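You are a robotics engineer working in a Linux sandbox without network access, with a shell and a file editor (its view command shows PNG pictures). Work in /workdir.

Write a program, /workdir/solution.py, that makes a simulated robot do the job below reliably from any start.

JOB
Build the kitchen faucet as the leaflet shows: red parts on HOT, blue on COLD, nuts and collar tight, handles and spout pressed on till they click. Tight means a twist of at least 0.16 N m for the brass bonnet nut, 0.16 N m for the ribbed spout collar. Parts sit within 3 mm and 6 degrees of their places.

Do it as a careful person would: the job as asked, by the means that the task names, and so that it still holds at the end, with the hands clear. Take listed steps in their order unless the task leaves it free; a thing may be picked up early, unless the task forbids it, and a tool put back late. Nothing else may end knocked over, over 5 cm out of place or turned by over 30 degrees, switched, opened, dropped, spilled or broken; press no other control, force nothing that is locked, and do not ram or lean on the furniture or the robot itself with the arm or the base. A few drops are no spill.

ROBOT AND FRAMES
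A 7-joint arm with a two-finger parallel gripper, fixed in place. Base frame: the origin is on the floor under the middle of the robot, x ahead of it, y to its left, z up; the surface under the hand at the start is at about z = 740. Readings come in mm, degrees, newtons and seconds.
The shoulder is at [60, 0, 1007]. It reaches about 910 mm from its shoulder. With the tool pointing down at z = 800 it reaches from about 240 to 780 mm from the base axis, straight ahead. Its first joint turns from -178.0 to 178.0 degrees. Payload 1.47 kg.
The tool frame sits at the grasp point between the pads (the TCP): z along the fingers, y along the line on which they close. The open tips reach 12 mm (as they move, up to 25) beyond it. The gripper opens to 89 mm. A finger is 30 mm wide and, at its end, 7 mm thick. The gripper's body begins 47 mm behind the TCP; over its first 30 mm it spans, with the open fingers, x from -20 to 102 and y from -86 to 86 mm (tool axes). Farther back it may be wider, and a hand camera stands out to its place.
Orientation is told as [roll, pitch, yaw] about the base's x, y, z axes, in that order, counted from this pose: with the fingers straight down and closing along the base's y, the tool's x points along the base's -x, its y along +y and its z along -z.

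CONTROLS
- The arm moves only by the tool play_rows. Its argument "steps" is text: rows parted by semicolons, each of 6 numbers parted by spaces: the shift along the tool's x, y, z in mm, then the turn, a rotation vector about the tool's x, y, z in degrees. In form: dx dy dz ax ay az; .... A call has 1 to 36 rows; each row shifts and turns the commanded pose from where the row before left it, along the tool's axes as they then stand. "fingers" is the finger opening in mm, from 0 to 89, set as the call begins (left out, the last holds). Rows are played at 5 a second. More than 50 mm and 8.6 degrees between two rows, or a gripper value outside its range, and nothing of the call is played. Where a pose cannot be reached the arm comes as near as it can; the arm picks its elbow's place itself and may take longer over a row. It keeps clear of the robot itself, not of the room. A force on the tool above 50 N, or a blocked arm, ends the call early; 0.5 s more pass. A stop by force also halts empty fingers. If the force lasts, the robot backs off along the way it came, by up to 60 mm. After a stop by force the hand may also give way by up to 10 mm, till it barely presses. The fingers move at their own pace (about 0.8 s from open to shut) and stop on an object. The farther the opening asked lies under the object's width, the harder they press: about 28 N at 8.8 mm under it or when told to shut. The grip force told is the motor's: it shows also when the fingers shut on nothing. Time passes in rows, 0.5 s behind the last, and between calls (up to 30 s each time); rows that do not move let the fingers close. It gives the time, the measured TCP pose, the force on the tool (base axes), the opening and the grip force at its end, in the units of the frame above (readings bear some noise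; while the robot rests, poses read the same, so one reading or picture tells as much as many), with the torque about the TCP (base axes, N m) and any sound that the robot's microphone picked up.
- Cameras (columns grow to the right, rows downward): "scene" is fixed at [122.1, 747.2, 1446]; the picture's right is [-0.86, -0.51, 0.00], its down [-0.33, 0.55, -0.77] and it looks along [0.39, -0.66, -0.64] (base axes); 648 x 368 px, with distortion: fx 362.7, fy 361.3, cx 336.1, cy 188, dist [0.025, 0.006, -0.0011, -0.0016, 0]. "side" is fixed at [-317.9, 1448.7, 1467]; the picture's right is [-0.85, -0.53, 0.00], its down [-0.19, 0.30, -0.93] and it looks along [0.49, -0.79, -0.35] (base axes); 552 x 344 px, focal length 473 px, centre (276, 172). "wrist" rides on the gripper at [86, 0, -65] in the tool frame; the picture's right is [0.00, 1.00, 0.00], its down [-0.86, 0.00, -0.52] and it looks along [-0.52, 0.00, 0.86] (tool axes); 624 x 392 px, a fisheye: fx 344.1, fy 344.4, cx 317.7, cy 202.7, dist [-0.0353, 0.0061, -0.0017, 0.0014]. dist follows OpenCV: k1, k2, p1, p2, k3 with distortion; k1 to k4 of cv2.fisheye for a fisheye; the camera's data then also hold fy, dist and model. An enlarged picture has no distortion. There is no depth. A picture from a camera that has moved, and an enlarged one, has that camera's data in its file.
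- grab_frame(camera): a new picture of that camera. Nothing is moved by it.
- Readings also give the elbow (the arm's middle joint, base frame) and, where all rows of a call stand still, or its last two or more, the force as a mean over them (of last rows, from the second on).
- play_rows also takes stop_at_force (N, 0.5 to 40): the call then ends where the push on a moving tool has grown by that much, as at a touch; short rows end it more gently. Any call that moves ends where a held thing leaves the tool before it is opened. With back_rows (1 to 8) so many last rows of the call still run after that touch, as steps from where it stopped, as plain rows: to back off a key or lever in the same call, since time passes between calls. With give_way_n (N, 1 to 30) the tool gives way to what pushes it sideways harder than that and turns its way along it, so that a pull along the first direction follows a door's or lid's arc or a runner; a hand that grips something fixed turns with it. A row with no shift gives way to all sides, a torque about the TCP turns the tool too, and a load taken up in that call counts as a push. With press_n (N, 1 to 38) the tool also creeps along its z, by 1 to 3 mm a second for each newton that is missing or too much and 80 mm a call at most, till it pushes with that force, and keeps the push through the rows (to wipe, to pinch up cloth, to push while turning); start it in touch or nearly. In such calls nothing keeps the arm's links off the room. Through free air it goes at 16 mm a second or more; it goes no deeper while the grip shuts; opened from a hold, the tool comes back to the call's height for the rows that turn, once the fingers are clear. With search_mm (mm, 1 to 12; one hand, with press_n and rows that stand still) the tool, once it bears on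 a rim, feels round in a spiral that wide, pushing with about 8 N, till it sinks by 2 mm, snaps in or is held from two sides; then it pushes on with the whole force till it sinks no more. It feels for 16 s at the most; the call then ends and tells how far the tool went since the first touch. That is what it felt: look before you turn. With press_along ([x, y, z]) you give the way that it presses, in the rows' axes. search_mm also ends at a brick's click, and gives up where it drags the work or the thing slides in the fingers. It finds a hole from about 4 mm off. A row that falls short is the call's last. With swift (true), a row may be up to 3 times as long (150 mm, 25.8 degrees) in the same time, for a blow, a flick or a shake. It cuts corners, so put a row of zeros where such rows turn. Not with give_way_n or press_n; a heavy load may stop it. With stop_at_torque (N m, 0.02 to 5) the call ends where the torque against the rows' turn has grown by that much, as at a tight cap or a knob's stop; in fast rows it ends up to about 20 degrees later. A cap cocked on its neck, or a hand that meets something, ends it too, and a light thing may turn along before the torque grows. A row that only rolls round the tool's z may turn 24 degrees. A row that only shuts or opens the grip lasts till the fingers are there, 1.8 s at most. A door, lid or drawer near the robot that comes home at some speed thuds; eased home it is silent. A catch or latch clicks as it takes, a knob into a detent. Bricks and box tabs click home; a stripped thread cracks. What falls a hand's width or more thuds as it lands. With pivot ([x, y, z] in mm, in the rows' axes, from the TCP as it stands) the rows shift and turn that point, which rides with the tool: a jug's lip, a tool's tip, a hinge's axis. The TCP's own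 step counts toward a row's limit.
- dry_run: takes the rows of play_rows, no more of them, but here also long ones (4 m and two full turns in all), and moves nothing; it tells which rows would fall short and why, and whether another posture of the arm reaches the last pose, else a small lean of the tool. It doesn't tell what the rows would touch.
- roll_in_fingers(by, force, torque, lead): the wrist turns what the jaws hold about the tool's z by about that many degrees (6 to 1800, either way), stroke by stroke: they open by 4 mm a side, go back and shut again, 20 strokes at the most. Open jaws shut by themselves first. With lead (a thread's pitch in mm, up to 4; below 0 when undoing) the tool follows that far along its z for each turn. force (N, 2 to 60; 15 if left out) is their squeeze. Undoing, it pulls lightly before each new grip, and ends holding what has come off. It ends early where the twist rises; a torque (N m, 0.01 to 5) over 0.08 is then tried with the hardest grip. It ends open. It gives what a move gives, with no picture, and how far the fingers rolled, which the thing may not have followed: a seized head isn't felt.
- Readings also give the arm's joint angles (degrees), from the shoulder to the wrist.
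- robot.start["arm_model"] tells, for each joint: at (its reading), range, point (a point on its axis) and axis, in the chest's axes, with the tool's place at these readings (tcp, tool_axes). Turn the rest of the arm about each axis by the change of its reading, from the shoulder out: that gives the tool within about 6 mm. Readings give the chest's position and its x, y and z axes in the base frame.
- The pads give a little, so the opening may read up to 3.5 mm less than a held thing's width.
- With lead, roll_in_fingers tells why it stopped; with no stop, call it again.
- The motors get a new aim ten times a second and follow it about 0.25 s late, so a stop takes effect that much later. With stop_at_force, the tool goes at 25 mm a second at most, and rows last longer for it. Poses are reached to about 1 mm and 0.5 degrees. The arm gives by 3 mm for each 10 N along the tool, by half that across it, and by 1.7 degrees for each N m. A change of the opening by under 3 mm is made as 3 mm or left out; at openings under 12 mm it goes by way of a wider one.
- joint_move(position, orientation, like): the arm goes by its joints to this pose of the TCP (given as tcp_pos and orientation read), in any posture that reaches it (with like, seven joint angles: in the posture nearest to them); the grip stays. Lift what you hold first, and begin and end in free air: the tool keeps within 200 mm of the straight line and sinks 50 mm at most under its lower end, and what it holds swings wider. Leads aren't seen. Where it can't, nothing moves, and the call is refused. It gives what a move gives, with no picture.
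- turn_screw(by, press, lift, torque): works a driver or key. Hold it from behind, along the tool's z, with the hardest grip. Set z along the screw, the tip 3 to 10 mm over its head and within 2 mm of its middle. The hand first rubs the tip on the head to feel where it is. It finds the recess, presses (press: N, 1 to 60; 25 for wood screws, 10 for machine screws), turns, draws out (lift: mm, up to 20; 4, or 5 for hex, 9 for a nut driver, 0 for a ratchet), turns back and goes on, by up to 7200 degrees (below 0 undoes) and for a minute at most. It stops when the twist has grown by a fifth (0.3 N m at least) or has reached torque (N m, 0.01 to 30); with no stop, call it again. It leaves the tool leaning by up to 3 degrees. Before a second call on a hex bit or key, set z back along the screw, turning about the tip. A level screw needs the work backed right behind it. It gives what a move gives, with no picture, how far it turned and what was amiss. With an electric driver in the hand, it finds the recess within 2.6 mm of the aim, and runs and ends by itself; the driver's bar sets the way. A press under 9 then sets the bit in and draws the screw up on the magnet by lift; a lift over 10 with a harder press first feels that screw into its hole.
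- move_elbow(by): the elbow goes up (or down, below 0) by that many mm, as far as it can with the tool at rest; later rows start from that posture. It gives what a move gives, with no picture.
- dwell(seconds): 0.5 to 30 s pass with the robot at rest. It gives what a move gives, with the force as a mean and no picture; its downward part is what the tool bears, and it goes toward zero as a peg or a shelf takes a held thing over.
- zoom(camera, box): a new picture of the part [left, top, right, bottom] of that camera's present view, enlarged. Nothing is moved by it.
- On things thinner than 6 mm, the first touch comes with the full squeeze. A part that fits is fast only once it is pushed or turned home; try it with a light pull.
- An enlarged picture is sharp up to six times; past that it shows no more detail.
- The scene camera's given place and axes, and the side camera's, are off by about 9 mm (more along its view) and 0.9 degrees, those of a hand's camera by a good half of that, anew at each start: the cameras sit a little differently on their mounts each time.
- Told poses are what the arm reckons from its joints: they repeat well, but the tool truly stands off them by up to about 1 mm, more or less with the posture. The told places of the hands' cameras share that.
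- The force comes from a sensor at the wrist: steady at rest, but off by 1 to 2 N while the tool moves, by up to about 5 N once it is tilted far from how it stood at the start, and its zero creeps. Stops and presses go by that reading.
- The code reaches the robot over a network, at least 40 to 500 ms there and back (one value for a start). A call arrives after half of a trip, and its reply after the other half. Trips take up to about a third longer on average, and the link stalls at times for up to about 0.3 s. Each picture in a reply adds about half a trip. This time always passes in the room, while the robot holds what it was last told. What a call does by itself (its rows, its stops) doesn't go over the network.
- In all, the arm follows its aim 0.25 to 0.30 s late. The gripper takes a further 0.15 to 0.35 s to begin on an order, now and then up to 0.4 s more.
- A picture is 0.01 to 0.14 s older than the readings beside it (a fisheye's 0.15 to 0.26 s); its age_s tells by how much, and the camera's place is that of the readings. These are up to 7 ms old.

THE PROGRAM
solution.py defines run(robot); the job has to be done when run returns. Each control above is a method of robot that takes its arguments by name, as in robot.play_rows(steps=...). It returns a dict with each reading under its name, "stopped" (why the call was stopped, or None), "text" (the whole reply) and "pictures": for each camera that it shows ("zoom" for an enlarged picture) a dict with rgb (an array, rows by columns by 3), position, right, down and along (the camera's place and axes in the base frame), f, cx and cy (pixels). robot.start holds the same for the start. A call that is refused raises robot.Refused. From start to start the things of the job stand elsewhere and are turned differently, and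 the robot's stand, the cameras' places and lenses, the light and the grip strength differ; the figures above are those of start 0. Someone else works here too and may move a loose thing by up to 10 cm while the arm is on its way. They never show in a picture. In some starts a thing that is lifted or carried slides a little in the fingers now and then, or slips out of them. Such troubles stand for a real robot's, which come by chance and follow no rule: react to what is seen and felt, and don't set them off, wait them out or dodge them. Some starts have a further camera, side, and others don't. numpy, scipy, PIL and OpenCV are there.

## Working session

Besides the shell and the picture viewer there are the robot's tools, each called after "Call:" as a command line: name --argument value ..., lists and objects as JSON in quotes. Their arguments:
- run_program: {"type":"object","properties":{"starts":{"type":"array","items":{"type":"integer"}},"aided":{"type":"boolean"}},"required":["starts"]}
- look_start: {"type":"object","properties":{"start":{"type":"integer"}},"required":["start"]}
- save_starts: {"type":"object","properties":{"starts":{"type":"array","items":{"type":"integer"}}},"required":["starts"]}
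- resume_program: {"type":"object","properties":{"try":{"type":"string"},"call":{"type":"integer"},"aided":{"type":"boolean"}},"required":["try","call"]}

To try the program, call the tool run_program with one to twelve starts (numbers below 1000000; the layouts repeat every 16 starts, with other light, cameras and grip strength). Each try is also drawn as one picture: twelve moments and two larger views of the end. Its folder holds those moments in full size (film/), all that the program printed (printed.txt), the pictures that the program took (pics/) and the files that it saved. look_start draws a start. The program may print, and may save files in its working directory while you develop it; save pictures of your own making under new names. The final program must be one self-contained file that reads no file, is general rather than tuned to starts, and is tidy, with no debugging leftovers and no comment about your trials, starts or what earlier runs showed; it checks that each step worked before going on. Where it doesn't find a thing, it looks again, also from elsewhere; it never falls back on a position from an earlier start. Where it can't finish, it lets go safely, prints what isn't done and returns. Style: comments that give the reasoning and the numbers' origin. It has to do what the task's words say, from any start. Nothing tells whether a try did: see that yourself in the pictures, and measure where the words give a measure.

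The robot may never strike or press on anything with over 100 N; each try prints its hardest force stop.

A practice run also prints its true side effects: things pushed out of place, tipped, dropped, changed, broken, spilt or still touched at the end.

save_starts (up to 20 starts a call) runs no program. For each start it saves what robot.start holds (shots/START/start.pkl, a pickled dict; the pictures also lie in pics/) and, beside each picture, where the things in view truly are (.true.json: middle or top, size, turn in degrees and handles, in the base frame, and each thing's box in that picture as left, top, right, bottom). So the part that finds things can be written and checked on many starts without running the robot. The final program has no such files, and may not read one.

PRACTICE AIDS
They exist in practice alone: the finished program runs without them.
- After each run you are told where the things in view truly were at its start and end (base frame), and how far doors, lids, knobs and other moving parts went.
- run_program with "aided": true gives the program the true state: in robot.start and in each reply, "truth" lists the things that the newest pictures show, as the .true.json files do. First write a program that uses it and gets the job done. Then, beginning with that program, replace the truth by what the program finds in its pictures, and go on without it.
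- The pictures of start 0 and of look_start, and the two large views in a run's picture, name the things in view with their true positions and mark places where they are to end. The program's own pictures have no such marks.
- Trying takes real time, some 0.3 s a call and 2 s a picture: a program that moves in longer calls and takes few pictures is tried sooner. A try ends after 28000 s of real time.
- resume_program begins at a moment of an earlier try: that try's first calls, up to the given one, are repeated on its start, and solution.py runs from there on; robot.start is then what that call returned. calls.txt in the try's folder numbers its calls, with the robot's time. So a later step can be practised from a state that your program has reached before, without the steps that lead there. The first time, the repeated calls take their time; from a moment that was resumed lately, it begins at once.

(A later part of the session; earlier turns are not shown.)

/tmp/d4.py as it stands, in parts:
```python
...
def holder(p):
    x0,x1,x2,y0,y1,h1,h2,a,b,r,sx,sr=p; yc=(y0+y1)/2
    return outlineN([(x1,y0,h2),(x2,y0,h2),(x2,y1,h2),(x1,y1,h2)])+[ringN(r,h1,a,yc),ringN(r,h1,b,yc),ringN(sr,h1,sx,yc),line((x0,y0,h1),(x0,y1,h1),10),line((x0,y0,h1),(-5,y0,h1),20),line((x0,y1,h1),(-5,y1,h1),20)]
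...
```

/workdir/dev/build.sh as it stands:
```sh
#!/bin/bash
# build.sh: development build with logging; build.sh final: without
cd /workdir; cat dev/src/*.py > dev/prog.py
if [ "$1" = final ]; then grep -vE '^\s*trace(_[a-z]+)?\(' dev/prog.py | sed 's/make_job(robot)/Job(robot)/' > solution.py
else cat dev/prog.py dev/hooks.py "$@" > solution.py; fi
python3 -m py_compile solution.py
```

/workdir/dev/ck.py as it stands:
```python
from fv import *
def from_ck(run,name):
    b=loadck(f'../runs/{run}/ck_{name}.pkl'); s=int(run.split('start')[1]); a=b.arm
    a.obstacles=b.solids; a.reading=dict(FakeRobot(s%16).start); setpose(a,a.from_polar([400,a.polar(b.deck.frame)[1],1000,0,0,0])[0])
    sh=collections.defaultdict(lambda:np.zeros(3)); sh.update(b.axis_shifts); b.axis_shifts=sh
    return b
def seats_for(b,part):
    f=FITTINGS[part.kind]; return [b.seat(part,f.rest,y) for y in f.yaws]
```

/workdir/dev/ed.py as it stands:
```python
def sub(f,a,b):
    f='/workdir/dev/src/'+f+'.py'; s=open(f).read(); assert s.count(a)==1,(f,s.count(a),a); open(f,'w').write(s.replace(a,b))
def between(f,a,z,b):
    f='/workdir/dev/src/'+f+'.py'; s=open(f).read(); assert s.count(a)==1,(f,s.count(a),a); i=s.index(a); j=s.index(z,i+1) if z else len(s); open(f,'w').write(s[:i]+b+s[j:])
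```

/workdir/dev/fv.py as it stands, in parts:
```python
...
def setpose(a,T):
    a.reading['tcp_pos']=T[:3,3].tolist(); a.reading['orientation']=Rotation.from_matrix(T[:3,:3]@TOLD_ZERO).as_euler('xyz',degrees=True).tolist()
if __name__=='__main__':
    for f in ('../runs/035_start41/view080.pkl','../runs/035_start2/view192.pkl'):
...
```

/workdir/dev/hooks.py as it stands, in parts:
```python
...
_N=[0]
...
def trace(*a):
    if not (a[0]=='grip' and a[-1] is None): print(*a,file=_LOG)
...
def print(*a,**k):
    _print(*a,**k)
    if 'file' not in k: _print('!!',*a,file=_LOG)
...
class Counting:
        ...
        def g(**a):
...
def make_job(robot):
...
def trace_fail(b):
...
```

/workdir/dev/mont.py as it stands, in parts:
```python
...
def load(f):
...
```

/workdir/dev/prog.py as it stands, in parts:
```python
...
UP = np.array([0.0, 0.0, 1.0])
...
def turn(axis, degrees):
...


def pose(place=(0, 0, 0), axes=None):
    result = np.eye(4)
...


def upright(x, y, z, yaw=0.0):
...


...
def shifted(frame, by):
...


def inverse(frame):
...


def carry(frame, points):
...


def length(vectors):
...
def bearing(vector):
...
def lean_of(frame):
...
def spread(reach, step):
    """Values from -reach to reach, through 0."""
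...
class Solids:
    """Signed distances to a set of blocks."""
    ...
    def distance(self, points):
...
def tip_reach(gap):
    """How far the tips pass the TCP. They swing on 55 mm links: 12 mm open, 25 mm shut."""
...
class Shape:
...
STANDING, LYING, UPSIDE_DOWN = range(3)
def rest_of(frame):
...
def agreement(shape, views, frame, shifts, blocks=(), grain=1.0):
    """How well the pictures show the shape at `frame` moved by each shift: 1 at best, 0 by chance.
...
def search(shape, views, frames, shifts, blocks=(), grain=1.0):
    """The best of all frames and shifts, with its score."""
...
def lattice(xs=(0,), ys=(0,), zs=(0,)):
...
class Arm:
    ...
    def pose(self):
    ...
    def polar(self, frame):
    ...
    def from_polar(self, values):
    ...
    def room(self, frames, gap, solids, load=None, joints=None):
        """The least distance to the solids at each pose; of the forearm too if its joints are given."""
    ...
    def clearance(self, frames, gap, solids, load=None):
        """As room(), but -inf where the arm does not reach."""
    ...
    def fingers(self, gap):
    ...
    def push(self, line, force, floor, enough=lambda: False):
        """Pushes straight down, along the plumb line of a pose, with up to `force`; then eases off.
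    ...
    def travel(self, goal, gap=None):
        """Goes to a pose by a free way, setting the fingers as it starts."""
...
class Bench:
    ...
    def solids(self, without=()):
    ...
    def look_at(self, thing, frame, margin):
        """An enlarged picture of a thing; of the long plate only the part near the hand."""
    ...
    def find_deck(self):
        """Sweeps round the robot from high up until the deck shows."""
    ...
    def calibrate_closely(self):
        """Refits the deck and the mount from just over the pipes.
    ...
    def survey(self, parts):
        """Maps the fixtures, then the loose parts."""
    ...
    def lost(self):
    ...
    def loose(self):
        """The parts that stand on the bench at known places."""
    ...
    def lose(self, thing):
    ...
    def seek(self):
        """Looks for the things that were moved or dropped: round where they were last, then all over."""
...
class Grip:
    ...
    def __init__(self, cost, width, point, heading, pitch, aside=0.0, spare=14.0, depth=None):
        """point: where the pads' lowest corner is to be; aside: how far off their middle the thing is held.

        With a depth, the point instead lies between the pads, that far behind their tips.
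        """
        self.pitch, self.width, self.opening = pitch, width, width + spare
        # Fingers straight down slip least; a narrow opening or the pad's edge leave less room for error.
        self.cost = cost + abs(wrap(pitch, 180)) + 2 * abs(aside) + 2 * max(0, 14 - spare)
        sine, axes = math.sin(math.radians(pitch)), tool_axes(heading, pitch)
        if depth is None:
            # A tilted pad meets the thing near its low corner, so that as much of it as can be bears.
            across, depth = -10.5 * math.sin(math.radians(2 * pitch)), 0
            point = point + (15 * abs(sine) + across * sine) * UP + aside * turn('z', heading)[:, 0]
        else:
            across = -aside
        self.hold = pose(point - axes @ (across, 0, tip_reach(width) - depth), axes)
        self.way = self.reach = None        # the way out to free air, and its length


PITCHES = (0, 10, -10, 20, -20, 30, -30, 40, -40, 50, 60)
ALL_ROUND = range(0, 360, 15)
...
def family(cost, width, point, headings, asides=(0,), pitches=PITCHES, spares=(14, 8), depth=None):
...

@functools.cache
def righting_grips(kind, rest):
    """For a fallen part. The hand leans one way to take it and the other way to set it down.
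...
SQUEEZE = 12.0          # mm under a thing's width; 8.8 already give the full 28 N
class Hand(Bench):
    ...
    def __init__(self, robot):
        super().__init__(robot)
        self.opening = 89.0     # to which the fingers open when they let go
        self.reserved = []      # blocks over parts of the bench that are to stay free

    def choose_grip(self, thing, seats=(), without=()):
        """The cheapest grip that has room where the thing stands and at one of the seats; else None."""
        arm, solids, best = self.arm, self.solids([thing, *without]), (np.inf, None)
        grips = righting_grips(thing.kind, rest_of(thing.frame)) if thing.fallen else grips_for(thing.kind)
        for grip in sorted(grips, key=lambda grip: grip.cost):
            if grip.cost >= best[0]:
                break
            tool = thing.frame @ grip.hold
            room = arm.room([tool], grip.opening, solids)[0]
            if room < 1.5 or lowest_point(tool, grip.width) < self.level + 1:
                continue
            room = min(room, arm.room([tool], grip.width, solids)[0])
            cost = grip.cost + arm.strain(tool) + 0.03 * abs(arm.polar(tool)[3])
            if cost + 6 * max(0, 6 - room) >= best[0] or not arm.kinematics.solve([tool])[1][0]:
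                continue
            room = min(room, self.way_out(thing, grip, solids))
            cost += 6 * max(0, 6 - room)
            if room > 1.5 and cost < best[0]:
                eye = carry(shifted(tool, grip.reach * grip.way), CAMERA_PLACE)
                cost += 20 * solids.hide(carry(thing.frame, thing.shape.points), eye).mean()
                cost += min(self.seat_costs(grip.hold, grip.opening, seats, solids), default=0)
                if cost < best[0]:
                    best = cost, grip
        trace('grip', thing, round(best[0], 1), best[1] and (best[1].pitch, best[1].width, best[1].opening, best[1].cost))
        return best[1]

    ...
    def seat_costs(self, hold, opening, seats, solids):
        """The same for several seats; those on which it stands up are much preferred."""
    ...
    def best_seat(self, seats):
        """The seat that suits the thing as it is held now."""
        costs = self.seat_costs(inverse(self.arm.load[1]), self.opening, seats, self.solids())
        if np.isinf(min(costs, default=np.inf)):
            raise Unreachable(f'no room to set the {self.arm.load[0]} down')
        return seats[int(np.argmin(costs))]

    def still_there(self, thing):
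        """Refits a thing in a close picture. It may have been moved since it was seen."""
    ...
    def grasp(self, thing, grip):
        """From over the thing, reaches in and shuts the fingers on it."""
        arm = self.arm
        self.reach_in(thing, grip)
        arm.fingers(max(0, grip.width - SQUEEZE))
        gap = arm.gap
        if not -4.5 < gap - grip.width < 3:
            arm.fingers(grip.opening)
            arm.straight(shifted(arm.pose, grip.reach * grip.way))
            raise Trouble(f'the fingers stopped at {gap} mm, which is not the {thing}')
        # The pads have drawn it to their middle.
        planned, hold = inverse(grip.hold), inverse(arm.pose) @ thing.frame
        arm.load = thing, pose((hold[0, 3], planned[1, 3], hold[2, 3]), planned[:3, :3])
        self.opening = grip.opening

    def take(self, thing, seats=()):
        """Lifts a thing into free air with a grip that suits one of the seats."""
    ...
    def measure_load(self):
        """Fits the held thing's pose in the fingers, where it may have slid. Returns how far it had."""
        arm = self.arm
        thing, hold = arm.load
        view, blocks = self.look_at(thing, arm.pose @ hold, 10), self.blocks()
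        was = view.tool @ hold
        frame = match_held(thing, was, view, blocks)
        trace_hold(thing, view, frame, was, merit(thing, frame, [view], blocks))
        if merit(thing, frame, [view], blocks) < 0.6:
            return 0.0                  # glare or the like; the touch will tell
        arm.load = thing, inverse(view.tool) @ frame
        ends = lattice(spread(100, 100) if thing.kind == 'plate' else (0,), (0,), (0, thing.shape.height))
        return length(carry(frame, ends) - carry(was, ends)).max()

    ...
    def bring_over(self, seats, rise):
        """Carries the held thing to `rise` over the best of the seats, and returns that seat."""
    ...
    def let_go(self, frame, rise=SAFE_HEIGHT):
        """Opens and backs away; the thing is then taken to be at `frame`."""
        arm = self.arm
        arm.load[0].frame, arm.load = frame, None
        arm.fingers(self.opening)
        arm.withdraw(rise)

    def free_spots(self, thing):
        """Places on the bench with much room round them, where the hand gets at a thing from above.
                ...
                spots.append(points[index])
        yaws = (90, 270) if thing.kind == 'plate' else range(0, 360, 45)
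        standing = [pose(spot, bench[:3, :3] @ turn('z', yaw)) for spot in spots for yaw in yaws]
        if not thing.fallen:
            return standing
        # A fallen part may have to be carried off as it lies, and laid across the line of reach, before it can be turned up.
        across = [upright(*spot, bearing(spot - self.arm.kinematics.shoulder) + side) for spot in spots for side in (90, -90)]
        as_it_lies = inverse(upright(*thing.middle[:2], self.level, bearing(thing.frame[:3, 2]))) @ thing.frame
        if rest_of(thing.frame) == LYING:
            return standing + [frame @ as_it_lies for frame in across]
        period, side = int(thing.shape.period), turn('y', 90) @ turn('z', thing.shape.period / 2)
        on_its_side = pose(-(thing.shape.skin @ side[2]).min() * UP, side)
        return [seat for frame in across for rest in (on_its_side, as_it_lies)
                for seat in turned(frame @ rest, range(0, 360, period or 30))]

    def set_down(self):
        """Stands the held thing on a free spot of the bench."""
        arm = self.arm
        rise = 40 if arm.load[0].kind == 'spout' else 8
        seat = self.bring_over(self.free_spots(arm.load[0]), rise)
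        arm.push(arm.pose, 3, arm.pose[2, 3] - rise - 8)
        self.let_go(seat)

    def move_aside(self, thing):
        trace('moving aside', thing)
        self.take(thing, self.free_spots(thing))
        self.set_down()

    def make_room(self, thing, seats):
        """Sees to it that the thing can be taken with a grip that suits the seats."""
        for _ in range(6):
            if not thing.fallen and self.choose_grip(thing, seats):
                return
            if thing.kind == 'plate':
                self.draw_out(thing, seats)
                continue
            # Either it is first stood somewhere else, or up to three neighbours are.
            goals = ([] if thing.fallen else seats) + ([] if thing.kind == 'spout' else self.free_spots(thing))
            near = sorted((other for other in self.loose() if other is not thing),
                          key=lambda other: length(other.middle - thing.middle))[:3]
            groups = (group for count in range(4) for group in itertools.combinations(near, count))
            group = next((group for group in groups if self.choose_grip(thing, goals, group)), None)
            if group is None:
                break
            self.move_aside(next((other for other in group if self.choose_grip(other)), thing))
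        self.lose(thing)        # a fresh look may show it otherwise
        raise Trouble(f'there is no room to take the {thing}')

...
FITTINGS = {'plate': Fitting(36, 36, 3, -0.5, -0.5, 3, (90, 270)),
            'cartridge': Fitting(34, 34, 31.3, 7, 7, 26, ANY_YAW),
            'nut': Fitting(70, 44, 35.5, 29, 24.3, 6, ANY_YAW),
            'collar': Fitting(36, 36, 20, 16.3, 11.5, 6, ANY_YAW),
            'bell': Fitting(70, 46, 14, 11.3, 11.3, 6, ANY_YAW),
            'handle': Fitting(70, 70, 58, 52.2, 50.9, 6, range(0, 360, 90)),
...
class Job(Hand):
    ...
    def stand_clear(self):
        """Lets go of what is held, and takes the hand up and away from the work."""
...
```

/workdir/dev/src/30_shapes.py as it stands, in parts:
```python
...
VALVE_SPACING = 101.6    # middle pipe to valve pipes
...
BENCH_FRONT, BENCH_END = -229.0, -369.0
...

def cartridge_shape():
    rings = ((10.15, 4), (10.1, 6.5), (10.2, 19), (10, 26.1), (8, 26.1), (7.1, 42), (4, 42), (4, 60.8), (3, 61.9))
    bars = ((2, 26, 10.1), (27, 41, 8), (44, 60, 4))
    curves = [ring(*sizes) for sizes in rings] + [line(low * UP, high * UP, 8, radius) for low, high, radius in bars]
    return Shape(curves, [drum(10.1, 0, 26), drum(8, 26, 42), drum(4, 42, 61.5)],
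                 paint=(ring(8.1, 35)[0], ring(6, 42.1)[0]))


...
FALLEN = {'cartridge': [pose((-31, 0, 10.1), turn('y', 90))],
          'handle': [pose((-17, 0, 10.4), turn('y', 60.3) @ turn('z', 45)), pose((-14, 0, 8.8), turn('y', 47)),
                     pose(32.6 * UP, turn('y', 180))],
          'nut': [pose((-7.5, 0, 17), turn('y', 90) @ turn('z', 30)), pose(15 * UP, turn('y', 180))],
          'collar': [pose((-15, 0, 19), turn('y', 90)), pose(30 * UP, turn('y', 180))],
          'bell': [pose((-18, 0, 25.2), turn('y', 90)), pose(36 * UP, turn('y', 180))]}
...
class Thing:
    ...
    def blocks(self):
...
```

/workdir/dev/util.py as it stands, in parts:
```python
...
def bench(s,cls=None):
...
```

```bash
cd /workdir && python3 - <<'E'
import sys; sys.path.insert(0,'dev')
from ed import *
between('60_bench',"        # The hole in the top of a part that is upside down","        frame = frames[int(",'''        if toppled and thing.shape.mouth:       # either way up it shows much the same edges, but for the rim of its bore
            scores[-1] *= 0.75 + 0.5 * agreement(thing.shape.mouth, views, frames[-1], lattice(), blocks, 0.5)[0]
''')
E
dev/build.sh; cd dev; timeout 500 python3 y.py | cut -c1-170 | awk '{print}' | sed 's/  */ /g'
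```

```text
039_start6 (63, 64) nut rests [0.57 0.17 0.16 0.16 0.18 0.74] merit 1.97 agree 0.69 lean 180 34 [169.66 474.91]
039_start6 (66,) nut rests [0.66 0.29 0.17 0.23 0.08 0.85] merit 2.28 agree 0.8 lean 180 34 [169.73 475.12]
039_start6 (73,) nut rests [0.45 0.16 0.3 0.16 0.22 0.74] merit 2.01 agree 0.7 lean 180 40 [180.78 465.77]
039_start13 (138, 139) bell rests [0.18 0.2 0.45 0.21 0.33 0.29] merit 1.21 agree 0.42 lean 90 153 [570.45 326.46]
039_start13 (148, 149) bell rests [0.18 0.21 0.3 0.22 0.36 0.28] merit 1.04 agree 0.36 lean 90 -27 [576.12 323.04]
039_start13 (166, 167) bell rests [0.18 0.21 0.46 0.21 0.32 0.27] merit 1.19 agree 0.42 lean 90 153 [570.33 326.38]
039_start13 (140, 141) bell rests [0.1 0.02 0.15 0.1 0.12 0.11] merit 0.22 agree 0.1 lean 0 0 [591.99 150.15]
039_start13 (154, 155) bell rests [0.1 0.11 0.13 0.15 0.14 0.15] merit 0.28 agree 0.12 lean 0 0 [744.14 141.45]
039_start13 (156, 157) bell rests [0.02 0.23 0.17 0.18 0.11 0.05] merit 0.07 agree 0.03 lean 0 0 [422.89 141.34]
039_start1 (102, 103) handle rests [0.13 0.13 0.11 0.12 0.13 0.08 0.09 0.11 0.09 0.51] merit 2.44 agree 0.49 lean 180 -1 [ 299.01 -197.02]
039_start1 (106, 107) handle rests [0.12 0.15 0.08 0.12 0.1 0.1 0.11 0.1 0.09 0.44] merit 2.09 agree 0.42 lean 180 -1 [ 299.22 -197.08]
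039_start1 (85, 86) collar rests [0.18 0.29 0.32 0.29 0.46 0.13] merit 1.35 agree 0.47 lean 90 -27 [516.58 369.42]
038_start1 (42, 43) bell rests [0.21 0.29 0.31 0.29 0.59 0.23] merit 1.53 agree 0.54 lean 90 -53 [433.91 439.65]
038_start6 (40, 41) bell rests [0.13 0.25 0.61 0.22 0.27 0.24] merit 1.54 agree 0.54 lean 90 170 [181.44 655.85]
038_start1 (58, 59) collar rests [0.13 0.34 0.36 0.34 0.55 0.21] merit 1.23 agree 0.43 lean 90 -36 [499.57 367.94]
038_start2 (51, 52) collar rests [0.19 0.61 0.35 0.61 0.36 0.23] merit 1.64 agree 0.58 lean 90 -164 [ 15.28 523.74]
038_start5 (48, 49) collar rests [0.14 0.42 0.5 0.36 0.63 0.18] merit 1.6 agree 0.56 lean 90 -8 [170.42 567.73]
038_start6 (56, 57) collar rests [0.16 0.36 0.55 0.33 0.45 0.16] merit 1.44 agree 0.51 lean 90 151 [350.89 317.54]
038_start6 (69, 70) collar rests [0.51 0.19 0.23 0.26 0.2 0.68] merit 1.94 agree 0.68 lean 180 0 [319.88 289.23]
038_start5 (64, 65) nut rests [0.16 0.09 0.59 0.1 0.56 0.11] merit 2.04 agree 0.71 lean 90 109 [382.67 142.15]
037_start75 (92,) bell rests [0.44 0.21 0.33 0.25 0.27 0.81] merit 2.29 agree 0.8 lean 180 0 [563.21 511.23]
037_start75 (93,) bell rests [0.26 0.25 0.24 0.42 0.2 0.82] merit 2.22 agree 0.78 lean 180 0 [563.21 511.65]
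039_start13 (121, 122) collar rests [0.61 0.19 0.21 0.29 0.18 0.36] merit 1.51 agree 0.75 lean 0 0 [555.37 308.43]
```

```bash
cd /workdir/dev; cat > mc.py <<'E'
# Monte Carlo: can a part that fell near its place be taken?  mc.py kind[,kind] n [seed]
from ck import *
import sys
kinds=sys.argv[1].split(','); N=int(sys.argv[2]); rng=np.random.default_rng(int(sys.argv[3]) if len(sys.argv)>3 else 0)
order=['plate','cartridge','nut','collar','bell','spout','handle']
def case(kind,rng):
    s=int(rng.integers(16)); b=bench(s,Job); a=b.arm; a.reading=dict(a.reading); setpose(a,a.from_polar([400,a.polar(b.deck.frame)[1],1000,0,0,0])[0])
    b.holder=[t for t in b.things if t.kind=='holder'][0]
    b.things=[t for t in b.things if t.kind not in order[:order.index(kind)]]
    T=[t for t in b.things if t.kind==kind]; t=T[rng.integers(len(T))]; home=t.middle
    while True:
        rest=FALLEN[kind][rng.integers(len(FALLEN[kind]))]; ang=rng.uniform(0,360); r=rng.uniform(10,65)
        f=upright(*(home+r*turn('z',ang)[:,0])[:2],b.level,rng.uniform(0,360))@rest
        q=carry(inverse(b.deck.frame),carry(f,t.shape.middle))
        if Solids(b.blocks([t])).distance(carry(f,t.shape.skin)).min()>0 and q[0]>BENCH_FRONT+5 and q[1]>BENCH_END+5: break
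    t.frame=f; return s,b,t,q
if __name__=='__main__':
  for kind in kinds:
    bad=0; t0=time.time(); costs=[]
    for i in range(N):
        s,b,t,q=case(kind,np.random.default_rng([i,len(kind),int(sys.argv[3]) if len(sys.argv)>3 else 0]))
        near=sorted((o for o in b.loose() if o is not t),key=lambda o:length(o.middle-t.middle))[:3]
        goals=b.free_spots(t); g=b.choose_grip(t,goals) or b.choose_grip(t,goals,near)
        if not g: bad+=1; print('  ',i,s,kind,round(lean_of(t.frame)),np.round(q[:2]),'yaw',round(bearing((inverse(b.deck.frame)@t.frame)[:3,2])),'reach',round(length((t.middle-b.arm.kinematics.shoulder)[:2])),'any' if b.choose_grip(t,(),near) else '-',flush=True)
        else: costs.append(g.cost)
    print(kind,bad,'of',N,'t',round((time.time()-t0)/N,1),flush=True)
E
timeout 570 python3 mc.py cartridge 60
```

```text
   0 4 cartridge 90 [ -79. -134.] yaw -118 reach 407 -
   1 4 cartridge 90 [-101. -154.] yaw 110 reach 385 -
   3 6 cartridge 90 [ 74. -42.] yaw -58 reach 664 -
   6 11 cartridge 90 [   1. -316.] yaw 132 reach 495 -
   8 15 cartridge 90 [ -82. -111.] yaw 98 reach 463 -
   14 3 cartridge 90 [ 175. -270.] yaw 97 reach 789 -
   17 4 cartridge 90 [ -61. -184.] yaw -12 reach 426 -
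   21 11 cartridge 90 [ -43. -273.] yaw 154 reach 441 -
   27 14 cartridge 90 [ -22. -334.] yaw 10 reach 655 -
   28 3 cartridge 90 [ 171. -197.] yaw 115 reach 771 -
   29 4 cartridge 90 [ -82. -164.] yaw -1 reach 404 -
   31 14 cartridge 90 [ -13. -291.] yaw 76 reach 642 -
   35 8 cartridge 90 [ -64. -170.] yaw 174 reach 502 -
   38 2 cartridge 90 [  88. -104.] yaw -141 reach 574 -
   40 1 cartridge 90 [ 78. -86.] yaw 6 reach 499 -
   43 8 cartridge 90 [ -86. -154.] yaw -29 reach 476 -
   50 12 cartridge 90 [ 216. -193.] yaw -21 reach 758 -
   52 5 cartridge 90 [-87.  86.] yaw 71 reach 412 -
   58 2 cartridge 90 [  67. -140.] yaw 127 reach 555 -
cartridge 19 of 60 t 0.7
```

```bash
cd /workdir/dev; cat > x.py <<'E'
from fv import *
import re
for run in sorted(glob.glob('../runs/0[2-4]*_start*')):
    n=int(run.split('/')[2][:3])
    if n in (34,38,40) or not os.path.exists(run+'/log.txt'): continue
    L=open(run+'/log.txt').read().split('\n'); s=int(run.split('start')[1])
    for i,l in enumerate(L):
        if l.startswith('!!') and 'slipped out' in l:
            ctx=[x for x in L[max(0,i-4):i]]; at=[x for x in ctx if 'at failure' in x]; st=[x for x in ctx if ' < ' in x]
            if not at: continue
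            p=np.array(eval(re.search(r'\[.*?\]',at[-1]).group(0))); D=bench(s%16).deck.frame
            print(run[8:],l[3:].split(':')[0],np.round(carry(inverse(D),p)),'<'.join(st[-1].strip().split(' < ')[3:6]) if st else '', '| end:',[x for x in L if x.startswith('!!')][-1][3:28])
E
python3 x.py; ls -d ../runs/0[3-4]*_start* | wc -l; timeout 400 python3 mc.py handle,nut,collar,bell 40 | grep -v '^  '
```

```text
037_start66 bell [-55. 170. 120.] follow<travel<bring_over | end: the faucet is built
037_start69 bell [131. 323. -16.] straight<take<mount | end: the faucet is built
037_start74 nut [102. 126. -29.] straight<take<mount | end: the faucet is built
037_start75 bell [ 71. 365.  24.] straight<take<mount | end: not done: bell, spout, re
037_start77 plate [  2. -28.  34.] straight<push<mount | end: not done: plate, red cart
041_start84 red cartridge [ 128. -181.   18.] straight<take<mount | end: not done: red cartridge, 
041_start85 nut [-156.  268.  -11.] straight<take<mount | end: the faucet is built
041_start87 plate [-154.   -7.  -19.] straight<take<mount | end: the faucet is built
041_start87 nut [-48. 198. -17.] straight<take<mount | end: the faucet is built
041_start88 plate [-52.  42. 116.] follow<travel<bring_over | end: the faucet is built
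041_start88 red cartridge [  9. 101. 117.] follow<travel<bring_over | end: the faucet is built
68
handle 7 of 40 t 0.5
nut 9 of 40 t 0.3
collar 15 of 40 t 0.4
bell 7 of 40 t 1.0
```

```bash
cd /workdir && cp -r dev/src /tmp/src_before_C
python3 - <<'E'
import sys; sys.path.insert(0,'dev')
from ed import *
sub('70_grips','''        self.way = self.reach = None        # the way out to free air, and its length
''','''        self.way = self.reach = None        # the way out to free air, and its length
        self.rough = False                  # the thing may swivel or tumble as the fingers shut
''')
sub('70_grips','''@functools.cache
def grips_for(kind):''','''def rough_grips(thing, level):
    """The last resort for a part that has fallen into a corner: across all of it, from whichever side has room."""
    under, grips = pose((*thing.middle[:2], level)), []
    body = carry(inverse(under) @ thing.frame, thing.shape.skin)
    for heading in ALL_ROUND:
        along, across, _ = (body @ turn('z', heading)).T
        width, middle = np.ptp(across), (across.min() + across.max()) / 2
        # The tips reach farther as they shut, and must still clear the bench then.
        point = turn('z', heading) @ (0, middle, 1.5 + tip_reach(0) - tip_reach(width))
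        grips += family(400 + width, width, point, (heading,), spread(20 if np.ptp(along) > 56 else 10, 10), PITCHES + (70,), (8,))
    for grip in grips:
        grip.hold, grip.rough = inverse(thing.frame) @ under @ grip.hold, True
    return grips


@functools.cache
def grips_for(kind):''')
sub('80_hand',"        self.opening = 89.0     # to which the fingers open when they let go\n","        self.grip = None        # the one used last\n")
sub('80_hand',"        grips = righting_grips(thing.kind, rest_of(thing.frame)) if thing.fallen else grips_for(thing.kind)\n",
"""        grips = grips_for(thing.kind)
        if thing.fallen:
            grips = righting_grips(thing.kind, rest_of(thing.frame)) + rough_grips(thing, self.level)
""")
sub('80_hand',"cost += min(self.seat_costs(grip.hold, grip.opening, seats, solids), default=0)","cost += 0 if grip.rough else min(self.seat_costs(grip.hold, grip.opening, seats, solids), default=0)")
sub('80_hand',"inverse(self.arm.load[1]), self.opening, seats","inverse(self.arm.load[1]), self.grip.opening, seats")
sub('80_hand','''        arm.fingers(max(0, grip.width - SQUEEZE))
        gap = arm.gap
        if not -4.5 < gap - grip.width < 3:''','''        least = 8 if grip.rough else grip.width      # 8: a cartridge's stem
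        arm.fingers(max(0, least - SQUEEZE))
        gap = arm.gap
        if not least - 4.5 < gap < grip.width + 3:''')
sub('80_hand',"        self.opening = grip.opening\n","        self.grip = grip\n")
sub('80_hand','''        thing, hold = arm.load
        view, blocks = self.look_at(thing, arm.pose @ hold, 10), self.blocks()''','''        thing, hold = arm.load
        if self.grip.rough:
            return 0.0
        view, blocks = self.look_at(thing, arm.pose @ hold, 10), self.blocks()''')
sub('80_hand',"arm.fingers(self.opening)","arm.fingers(self.grip.opening)")
sub('80_hand','''        if rest_of(thing.frame) == LYING:
            return standing +''','''        if self.arm.load and self.grip.rough:
            return [frame @ as_it_lies for frame in standing]
        if rest_of(thing.frame) == LYING:
            return standing +''')
between('80_hand',"    def set_down(self):","    def make_room(",'''    def set_down(self):
        """Stands the held thing on a free spot of the bench."""
        arm, thing = self.arm, self.arm.load[0]
        rise = 40 if thing.kind == 'spout' else 20 if self.grip.rough else 8
        seat = self.bring_over(self.free_spots(thing), rise)
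        arm.push(arm.pose, 3, arm.pose[2, 3] - rise - 8)
        self.let_go(seat)
        if self.grip.rough:
            self.lose(thing)

    def move_aside(self, thing):
        trace('moving aside', thing)
        self.take(thing, self.free_spots(thing))
        self.set_down()
        if self.lost():
            self.seek()

''')
E
grep -n "self.opening\|job.opening" dev/src/* dev/*.py | grep -v prog.py; dev/build.sh; cd dev;  timeout 570 python3 mc.py cartridge,handle,nut,collar,bell 60
```

```text
dev/src/70_grips.py:13:        self.pitch, self.width, self.opening = pitch, width, width + spare
dev/t7.py:14:                    if arm.clearance([R@arm.pose],job.opening,job.solids())[0]>3: arm.straight(R@arm.pose); break
dev/t7.py:16:            arm.load=None; arm.fingers(job.opening); part.frame=seat; arm.withdraw(60); job.lose(part)
   3 6 cartridge 90 [ 74. -42.] yaw -58 reach 664 -
   28 3 cartridge 90 [ 171. -197.] yaw 115 reach 771 -
cartridge 2 of 60 t 0.9
   16 10 handle 47 [-48. -92.] yaw -149 reach 557 -
handle 1 of 60 t 0.7
   21 3 nut 90 [213. 293.] yaw 126 reach 879 -
   37 10 nut 180 [ 62. 111.] yaw -98 reach 568 -
   46 9 nut 90 [ 48. -49.] yaw -87 reach 589 -
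   52 3 nut 90 [166. 279.] yaw 150 reach 830 -
   59 3 nut 180 [205. 378.] yaw 133 reach 910 -
nut 5 of 60 t 1.0
   3 6 collar 90 [ 75. 122.] yaw -21 reach 698 -
   20 7 collar 180 [35. 22.] yaw -168 reach 505 -
   21 7 collar 180 [47. 30.] yaw 36 reach 517 -
   33 7 collar 180 [61. -8.] yaw 127 reach 530 -
collar 4 of 60 t 0.6
bell 0 of 60 t 1.0
```

```bash
cd /workdir && cat > dev/t10.py <<'E'
def run(robot):
    job=make_job(robot); arm=job.arm
    job.find_deck(); job.survey([p for p,_ in job.steps]); job.calibrate_closely()
    rng=np.random.default_rng(int(abs(robot.start['tcp_pos'][0])*10))
    P=[(p,s) for p,s in job.steps if p.kind in ('cartridge','handle')]
    for part,side in P[:2]+P[2:3]:
        part.post=side*job.hot_side*VALVE_SPACING; f=FITTINGS[part.kind]; seats=[job.seat(part,f.rest,y) for y in f.yaws]
        try:
            job.make_room(part,seats); job.take(part,seats); hold=arm.load[1]; fixed=Solids(job.deck.blocks+job.holder.blocks); ok=None
            for _ in range(3000):
                p=carry(job.deck.frame,(rng.uniform(-130,130),rng.uniform(-330,100),-20))
                d=fixed.distance((p-np.array([[0,0,-15],[0,0,10],[0,0,50.]]))).min()
                if not 18<d<32 or job.solids().distance((p-50*UP)[None])[0]<12: continue
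                ax=arm.from_polar([400,bearing(p-arm.kinematics.shoulder),900,rng.uniform(-120,120),rng.uniform(-20,40),0])[0][:3,:3]
                T=pose(p-(ax@hold[:3,3]),ax)
                if 12<lean_of(T@hold)<35 and arm.clearance([T,shifted(T,60*UP)],50,job.solids(),arm.load).min()>6: ok=T; break
            if ok is None: print('no spot'); job.set_down(); continue
            arm.travel(ok); job.let_go(ok@hold); job.lose(part); t0=arm.reading['clock']
            for attempt in range(6):
                try:
                    if arm.load: job.set_down()
                    if job.lost(): job.seek()
                    print('  ',part,'lean',round(lean_of(part.frame)),np.round(carry(inverse(job.deck.frame),part.middle)[:2]),'view',_N[0])
                    job.make_room(part,seats)
                    if job.still_there(part) or not part.fallen: print('OK',part,round(arm.reading['clock']-t0)); break
                except Missing: raise
                except Trouble as e: print('   ',e); trace_fail(job)
        except Trouble as e:
            print('FAILED',part,e); trace_fail(job)
            if arm.load: job.set_down()
            for t in job.lost(): job.things.remove(t)
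    job.stand_clear()
E
python3 - <<'E'
import sys; sys.path.insert(0,'/workdir/dev')
from ed import *
sub('80_hand',"best[1].opening, best[1].cost))","best[1].opening, round(best[1].cost)))")
E
dev/build.sh dev/t10.py && echo ok
```

```text
ok
```

Call:
run_program --starts '[1,2,4,5,8,11]' --aided true

```text
start 1: the program ran to its end; ended at 1156 s after 632 calls; force stops 0; side effects: none; picture: runs/042_start1/film.png
truly, at the start (base frame, mm): chrome deck plate middle [307.0, 155.0, 746.0], turned -95.0 degrees; red valve cartridge middle [563.0, 53.0, 771.0], turned -147.0 degrees; chrome bell cover middle [347.0, 407.0, 758.0], turned -123.0 degrees; blue valve cartridge middle [353.0, -57.0, 771.0], turned -41.0 degrees; chrome bell cover middle [579.0, 471.0, 758.0], turned -77.0 degrees; brass bonnet nut middle [273.0, 456.0, 747.0], turned 19.0 degrees; brass bonnet nut middle [584.0, 334.0, 747.0], turned 41.0 degrees; red cross handle middle [357.0, -187.0, 756.0], turned -145.0 degrees; blue cross handle middle [452.0, -189.0, 756.0], turned 180.0 degrees; ribbed spout collar middle [511.0, 405.0, 755.0], turned -100.0 degrees; gooseneck spout middle [510.0, -172.0, 847.0], turned 0.0 degrees; steel panel cover middle [385.0, 617.0, 764.0], turned -90.0 degrees; green ground bar middle [520.0, 590.0, 755.0], turned -90.0 degrees
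truly, at the end (base frame, mm): chrome deck plate middle [307.0, 155.0, 746.0], turned -95.0 degrees; red valve cartridge middle [426.0, 356.0, 771.0], turned 79.0 degrees; chrome bell cover middle [347.0, 407.0, 758.0], turned -123.0 degrees; blue valve cartridge middle [352.0, 327.0, 771.0], turned 56.0 degrees; chrome bell cover middle [579.0, 471.0, 758.0], turned -77.0 degrees; brass bonnet nut middle [273.0, 456.0, 747.0], turned 19.0 degrees; brass bonnet nut middle [584.0, 334.0, 747.0], turned 41.0 degrees; red cross handle middle [590.0, -89.0, 756.0], turned 130.0 degrees; blue cross handle middle [452.0, -189.0, 756.0], turned 180.0 degrees; ribbed spout collar middle [511.0, 405.0, 755.0], turned -100.0 degrees; gooseneck spout middle [510.0, -172.0, 847.0], turned 0.0 degrees; faucet leaflet middle [737.0, 53.0, 873.0], turned -83.0 degrees
   red cartridge lean 90 [-92.  41.] view 33
OK red cartridge 185
   blue cartridge lean 90 [-128. -147.] view 54
OK blue cartridge 264
FAILED red handle not found: red handle

start 2: the program ran to its end; ended at 1324 s after 618 calls; force stops 0; side effects: none; picture: runs/042_start2/film.png
truly, at the start (base frame, mm): chrome deck plate middle [241.0, 280.0, 746.0], turned 131.0 degrees; red valve cartridge middle [501.0, 350.0, 771.0], turned 39.0 degrees; chrome bell cover middle [173.0, 750.0, 758.0], turned 157.0 degrees; blue valve cartridge middle [298.0, 335.0, 771.0], turned -17.0 degrees; chrome bell cover middle [7.0, 466.0, 758.0], turned -99.0 degrees; brass bonnet nut middle [330.0, 534.0, 747.0], turned -121.0 degrees; brass bonnet nut middle [116.0, 605.0, 747.0], turned -79.0 degrees; red cross handle middle [485.0, 143.0, 756.0], turned 164.0 degrees; blue cross handle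 middle [601.0, 381.0, 756.0], turned 127.0 degrees; ribbed spout collar middle [123.0, 453.0, 755.0], turned -129.0 degrees; gooseneck spout middle [553.0, 239.0, 847.0], turned 45.0 degrees
truly, at the end (base frame, mm): chrome deck plate middle [240.0, 280.0, 746.0], turned 132.0 degrees; red valve cartridge middle [219.0, 465.0, 750.0], turned -87.0 degrees; chrome bell cover middle [173.0, 750.0, 758.0], turned 157.0 degrees; blue valve cartridge middle [165.0, 435.0, 750.0], turned -123.0 degrees; chrome bell cover middle [7.0, 466.0, 758.0], turned -99.0 degrees; brass bonnet nut middle [330.0, 534.0, 747.0], turned -121.0 degrees; brass bonnet nut middle [116.0, 605.0, 747.0], turned -79.0 degrees; red cross handle middle [289.0, 292.0, 759.0], turned 82.0 degrees; blue cross handle middle [601.0, 381.0, 756.0], turned 127.0 degrees; ribbed spout collar middle [117.0, 457.0, 755.0], turned -126.0 degrees; gooseneck spout middle [553.0, 239.0, 847.0], turned 45.0 degrees
   red cartridge lean 90 [-47. 113.] view 34
    there is no room to take the red cartridge
   red cartridge lean 90 [-47. 113.] view 38
    there is no room to take the red cartridge
   red cartridge lean 90 [-47. 113.] view 42
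    there is no room to take the red cartridge
   red cartridge lean 90 [-47. 113.] view 46
    there is no room to take the red cartridge
   red cartridge lean 90 [-47. 113.] view 50
    there is no room to take the red cartridge
   red cartridge lean 90 [-47. 113.] view 54
    there is no room to take the red cartridge
FAILED blue cartridge not found: blue cartridge
FAILED red handle not found: red handle

start 4: the program ran to its end; ended at 2279 s after 1131 calls; force stops 0; side effects: none; picture: runs/042_start4/film.png
truly, at the start (base frame, mm): chrome deck plate middle [192.0, 367.0, 746.0], turned -22.0 degrees; red valve cartridge middle [514.0, 415.0, 771.0], turned -47.0 degrees; chrome bell cover middle [58.0, 486.0, 758.0], turned -18.0 degrees; blue valve cartridge middle [364.0, 273.0, 771.0], turned 60.0 degrees; chrome bell cover middle [117.0, 655.0, 758.0], turned -55.0 degrees; brass bonnet nut middle [205.0, 734.0, 747.0], turned 37.0 degrees; brass bonnet nut middle [316.0, 572.0, 747.0], turned -49.0 degrees; red cross handle middle [293.0, 201.0, 756.0], turned 87.0 degrees; blue cross handle middle [467.0, 179.0, 756.0], turned 83.0 degrees; ribbed spout collar middle [42.0, 575.0, 755.0], turned 128.0 degrees; gooseneck spout middle [517.0, 275.0, 847.0], turned 45.0 degrees; steel panel cover middle [-129.0, 744.0, 764.0], turned -45.0 degrees; green ground bar middle [-14.0, 820.0, 755.0], turned -45.0 degrees
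truly, at the end (base frame, mm): chrome deck plate middle [192.0, 367.0, 746.0], turned -22.0 degrees; red valve cartridge middle [-11.0, 478.0, 750.0], turned -78.0 degrees; chrome bell cover middle [58.0, 486.0, 758.0], turned -18.0 degrees; blue valve cartridge middle [487.0, 362.0, 750.0], turned -139.0 degrees; chrome bell cover middle [117.0, 655.0, 758.0], turned -55.0 degrees; brass bonnet nut middle [205.0, 734.0, 747.0], turned 37.0 degrees; brass bonnet nut middle [316.0, 572.0, 747.0], turned -49.0 degrees; red cross handle middle [424.0, 187.0, 760.0], turned 91.0 degrees; blue cross handle middle [469.0, 173.0, 757.0], turned 69.0 degrees; ribbed spout collar middle [42.0, 575.0, 755.0], turned 128.0 degrees; gooseneck spout middle [517.0, 275.0, 847.0], turned 45.0 degrees
   red cartridge lean 90 [-110. -320.] view 33
    no free way
    no free way
    no free way
    no free way
    no free way
    no free way
   blue cartridge lean 90 [  69. -198.] view 59
    there is no room to take the blue cartridge
   blue cartridge lean 90 [  69. -199.] view 81
    there is no room to take the blue cartridge
   blue cartridge lean 90 [  69. -199.] view 103
    there is no room to take the blue cartridge
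   blue cartridge lean 90 [  69. -199.] view 107
    there is no room to take the blue cartridge
   blue cartridge lean 90 [  69. -198.] view 129
    there is no room to take the blue cartridge
   blue cartridge lean 90 [  69. -199.] view 151
    there is no room to take the blue cartridge
FAILED red handle not found: red handle

start 5: the program ran to its end; ended at 687 s after 358 calls; force stops 0; side effects: none; picture: runs/042_start5/film.png
truly, at the start (base frame, mm): chrome deck plate middle [215.0, 293.0, 746.0], turned 133.0 degrees; red valve cartridge middle [409.0, 233.0, 771.0], turned 27.0 degrees; chrome bell cover middle [270.0, 669.0, 758.0], turned -164.0 degrees; blue valve cartridge middle [277.0, 361.0, 771.0], turned 104.0 degrees; chrome bell cover middle [167.0, 479.0, 758.0], turned -39.0 degrees; brass bonnet nut middle [62.0, 492.0, 747.0], turned 146.0 degrees; brass bonnet nut middle [104.0, 429.0, 747.0], turned -41.0 degrees; red cross handle middle [446.0, 38.0, 756.0], turned -21.0 degrees; blue cross handle middle [588.0, 104.0, 756.0], turned 122.0 degrees; ribbed spout collar middle [111.0, 528.0, 755.0], turned 127.0 degrees; gooseneck spout middle [624.0, 169.0, 847.0], turned 45.0 degrees; steel panel cover middle [-23.0, 638.0, 764.0], turned -45.0 degrees
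truly, at the end (base frame, mm): chrome deck plate middle [215.0, 293.0, 746.0], turned 133.0 degrees; red valve cartridge middle [416.0, 226.0, 771.0], turned 24.0 degrees; chrome bell cover middle [270.0, 669.0, 758.0], turned -164.0 degrees; blue valve cartridge middle [531.0, 37.0, 771.0], turned 82.0 degrees; chrome bell cover middle [167.0, 479.0, 758.0], turned -39.0 degrees; brass bonnet nut middle [62.0, 492.0, 747.0], turned 146.0 degrees; brass bonnet nut middle [104.0, 429.0, 747.0], turned -41.0 degrees; red cross handle middle [170.0, 588.0, 756.0], turned 1.0 degrees; blue cross handle middle [589.0, 104.0, 756.0], turned 127.0 degrees; ribbed spout collar middle [111.0, 528.0, 755.0], turned 127.0 degrees; gooseneck spout middle [624.0, 169.0, 847.0], turned 45.0 degrees
FAILED red cartridge the red cartridge slipped out of the fingers
   blue cartridge lean 90 [97. 62.] view 37
OK blue cartridge 190
   red handle lean 60 [ -83. -277.] view 57
    the red handle is not where it was
   red handle lean 60 [ -1. 342.] view 67
OK red handle 212

start 8: the program ran to its end; ended at 1607 s after 761 calls; force stops 0; side effects: none; picture: runs/042_start8/film.png
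truly, at the start (base frame, mm): chrome deck plate middle [277.0, 360.0, 746.0], turned -46.0 degrees; red valve cartridge middle [521.0, 227.0, 771.0], turned -147.0 degrees; chrome bell cover middle [246.0, 505.0, 758.0], turned 150.0 degrees; blue valve cartridge middle [472.0, 240.0, 771.0], turned -60.0 degrees; chrome bell cover middle [228.0, 641.0, 758.0], turned -149.0 degrees; brass bonnet nut middle [128.0, 466.0, 747.0], turned 119.0 degrees; brass bonnet nut middle [419.0, 664.0, 747.0], turned -32.0 degrees; red cross handle middle [520.0, 29.0, 756.0], turned -147.0 degrees; blue cross handle middle [608.0, 155.0, 756.0], turned 99.0 degrees; ribbed spout collar middle [357.0, 610.0, 755.0], turned 24.0 degrees; gooseneck spout middle [659.0, 204.0, 847.0], turned 45.0 degrees
truly, at the end (base frame, mm): chrome deck plate middle [277.0, 360.0, 746.0], turned -46.0 degrees; red valve cartridge middle [553.0, 231.0, 756.0], turned 97.0 degrees; chrome bell cover middle [246.0, 505.0, 758.0], turned 150.0 degrees; blue valve cartridge middle [453.0, 274.0, 750.0], turned -49.0 degrees; chrome bell cover middle [228.0, 641.0, 758.0], turned -149.0 degrees; brass bonnet nut middle [128.0, 466.0, 747.0], turned 119.0 degrees; brass bonnet nut middle [419.0, 664.0, 747.0], turned -32.0 degrees; red cross handle middle [410.0, 287.0, 758.0], turned -151.0 degrees; blue cross handle middle [608.0, 155.0, 756.0], turned 99.0 degrees; ribbed spout collar middle [357.0, 610.0, 755.0], turned 24.0 degrees; gooseneck spout middle [659.0, 204.0, 847.0], turned 45.0 degrees
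FAILED red cartridge not found: red cartridge
FAILED blue cartridge not found: blue cartridge
FAILED red handle not found: red handle

start 11: the program ran to its end; ended at 1362 s after 727 calls; force stops 0; side effects: none; picture: runs/042_start11/film.png
truly, at the start (base frame, mm): chrome deck plate middle [415.0, 186.0, 746.0], turned -91.0 degrees; red valve cartridge middle [515.0, -146.0, 771.0], turned -110.0 degrees; chrome bell cover middle [363.0, 388.0, 758.0], turned 148.0 degrees; blue valve cartridge middle [694.0, -133.0, 771.0], turned -164.0 degrees; chrome bell cover middle [603.0, 523.0, 758.0], turned 9.0 degrees; brass bonnet nut middle [635.0, 443.0, 747.0], turned -43.0 degrees; brass bonnet nut middle [391.0, 462.0, 747.0], turned -104.0 degrees; red cross handle middle [347.0, -141.0, 756.0], turned -161.0 degrees; blue cross handle middle [357.0, -10.0, 756.0], turned -125.0 degrees; ribbed spout collar middle [566.0, 395.0, 755.0], turned 140.0 degrees; gooseneck spout middle [560.0, -122.0, 847.0], turned 0.0 degrees; steel panel cover middle [435.0, 667.0, 764.0], turned -90.0 degrees
truly, at the end (base frame, mm): chrome deck plate middle [415.0, 186.0, 746.0], turned -91.0 degrees; red valve cartridge middle [370.0, 11.0, 766.0], turned -131.0 degrees; chrome bell cover middle [363.0, 388.0, 758.0], turned 148.0 degrees; blue valve cartridge middle [413.0, 9.0, 750.0], turned -80.0 degrees; chrome bell cover middle [603.0, 523.0, 758.0], turned 9.0 degrees; brass bonnet nut middle [635.0, 443.0, 747.0], turned -43.0 degrees; brass bonnet nut middle [391.0, 462.0, 747.0], turned -104.0 degrees; red cross handle middle [461.0, 420.0, 756.0], turned -47.0 degrees; blue cross handle middle [352.0, -8.0, 756.0],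 turned -95.0 degrees; ribbed spout collar middle [566.0, 395.0, 755.0], turned 140.0 degrees; gooseneck spout middle [560.0, -122.0, 847.0], turned 0.0 degrees
FAILED red cartridge not found: red cartridge
FAILED blue cartridge not found: blue cartridge
   red handle lean 60 [ -68. -180.] view 121
OK red handle 195
```

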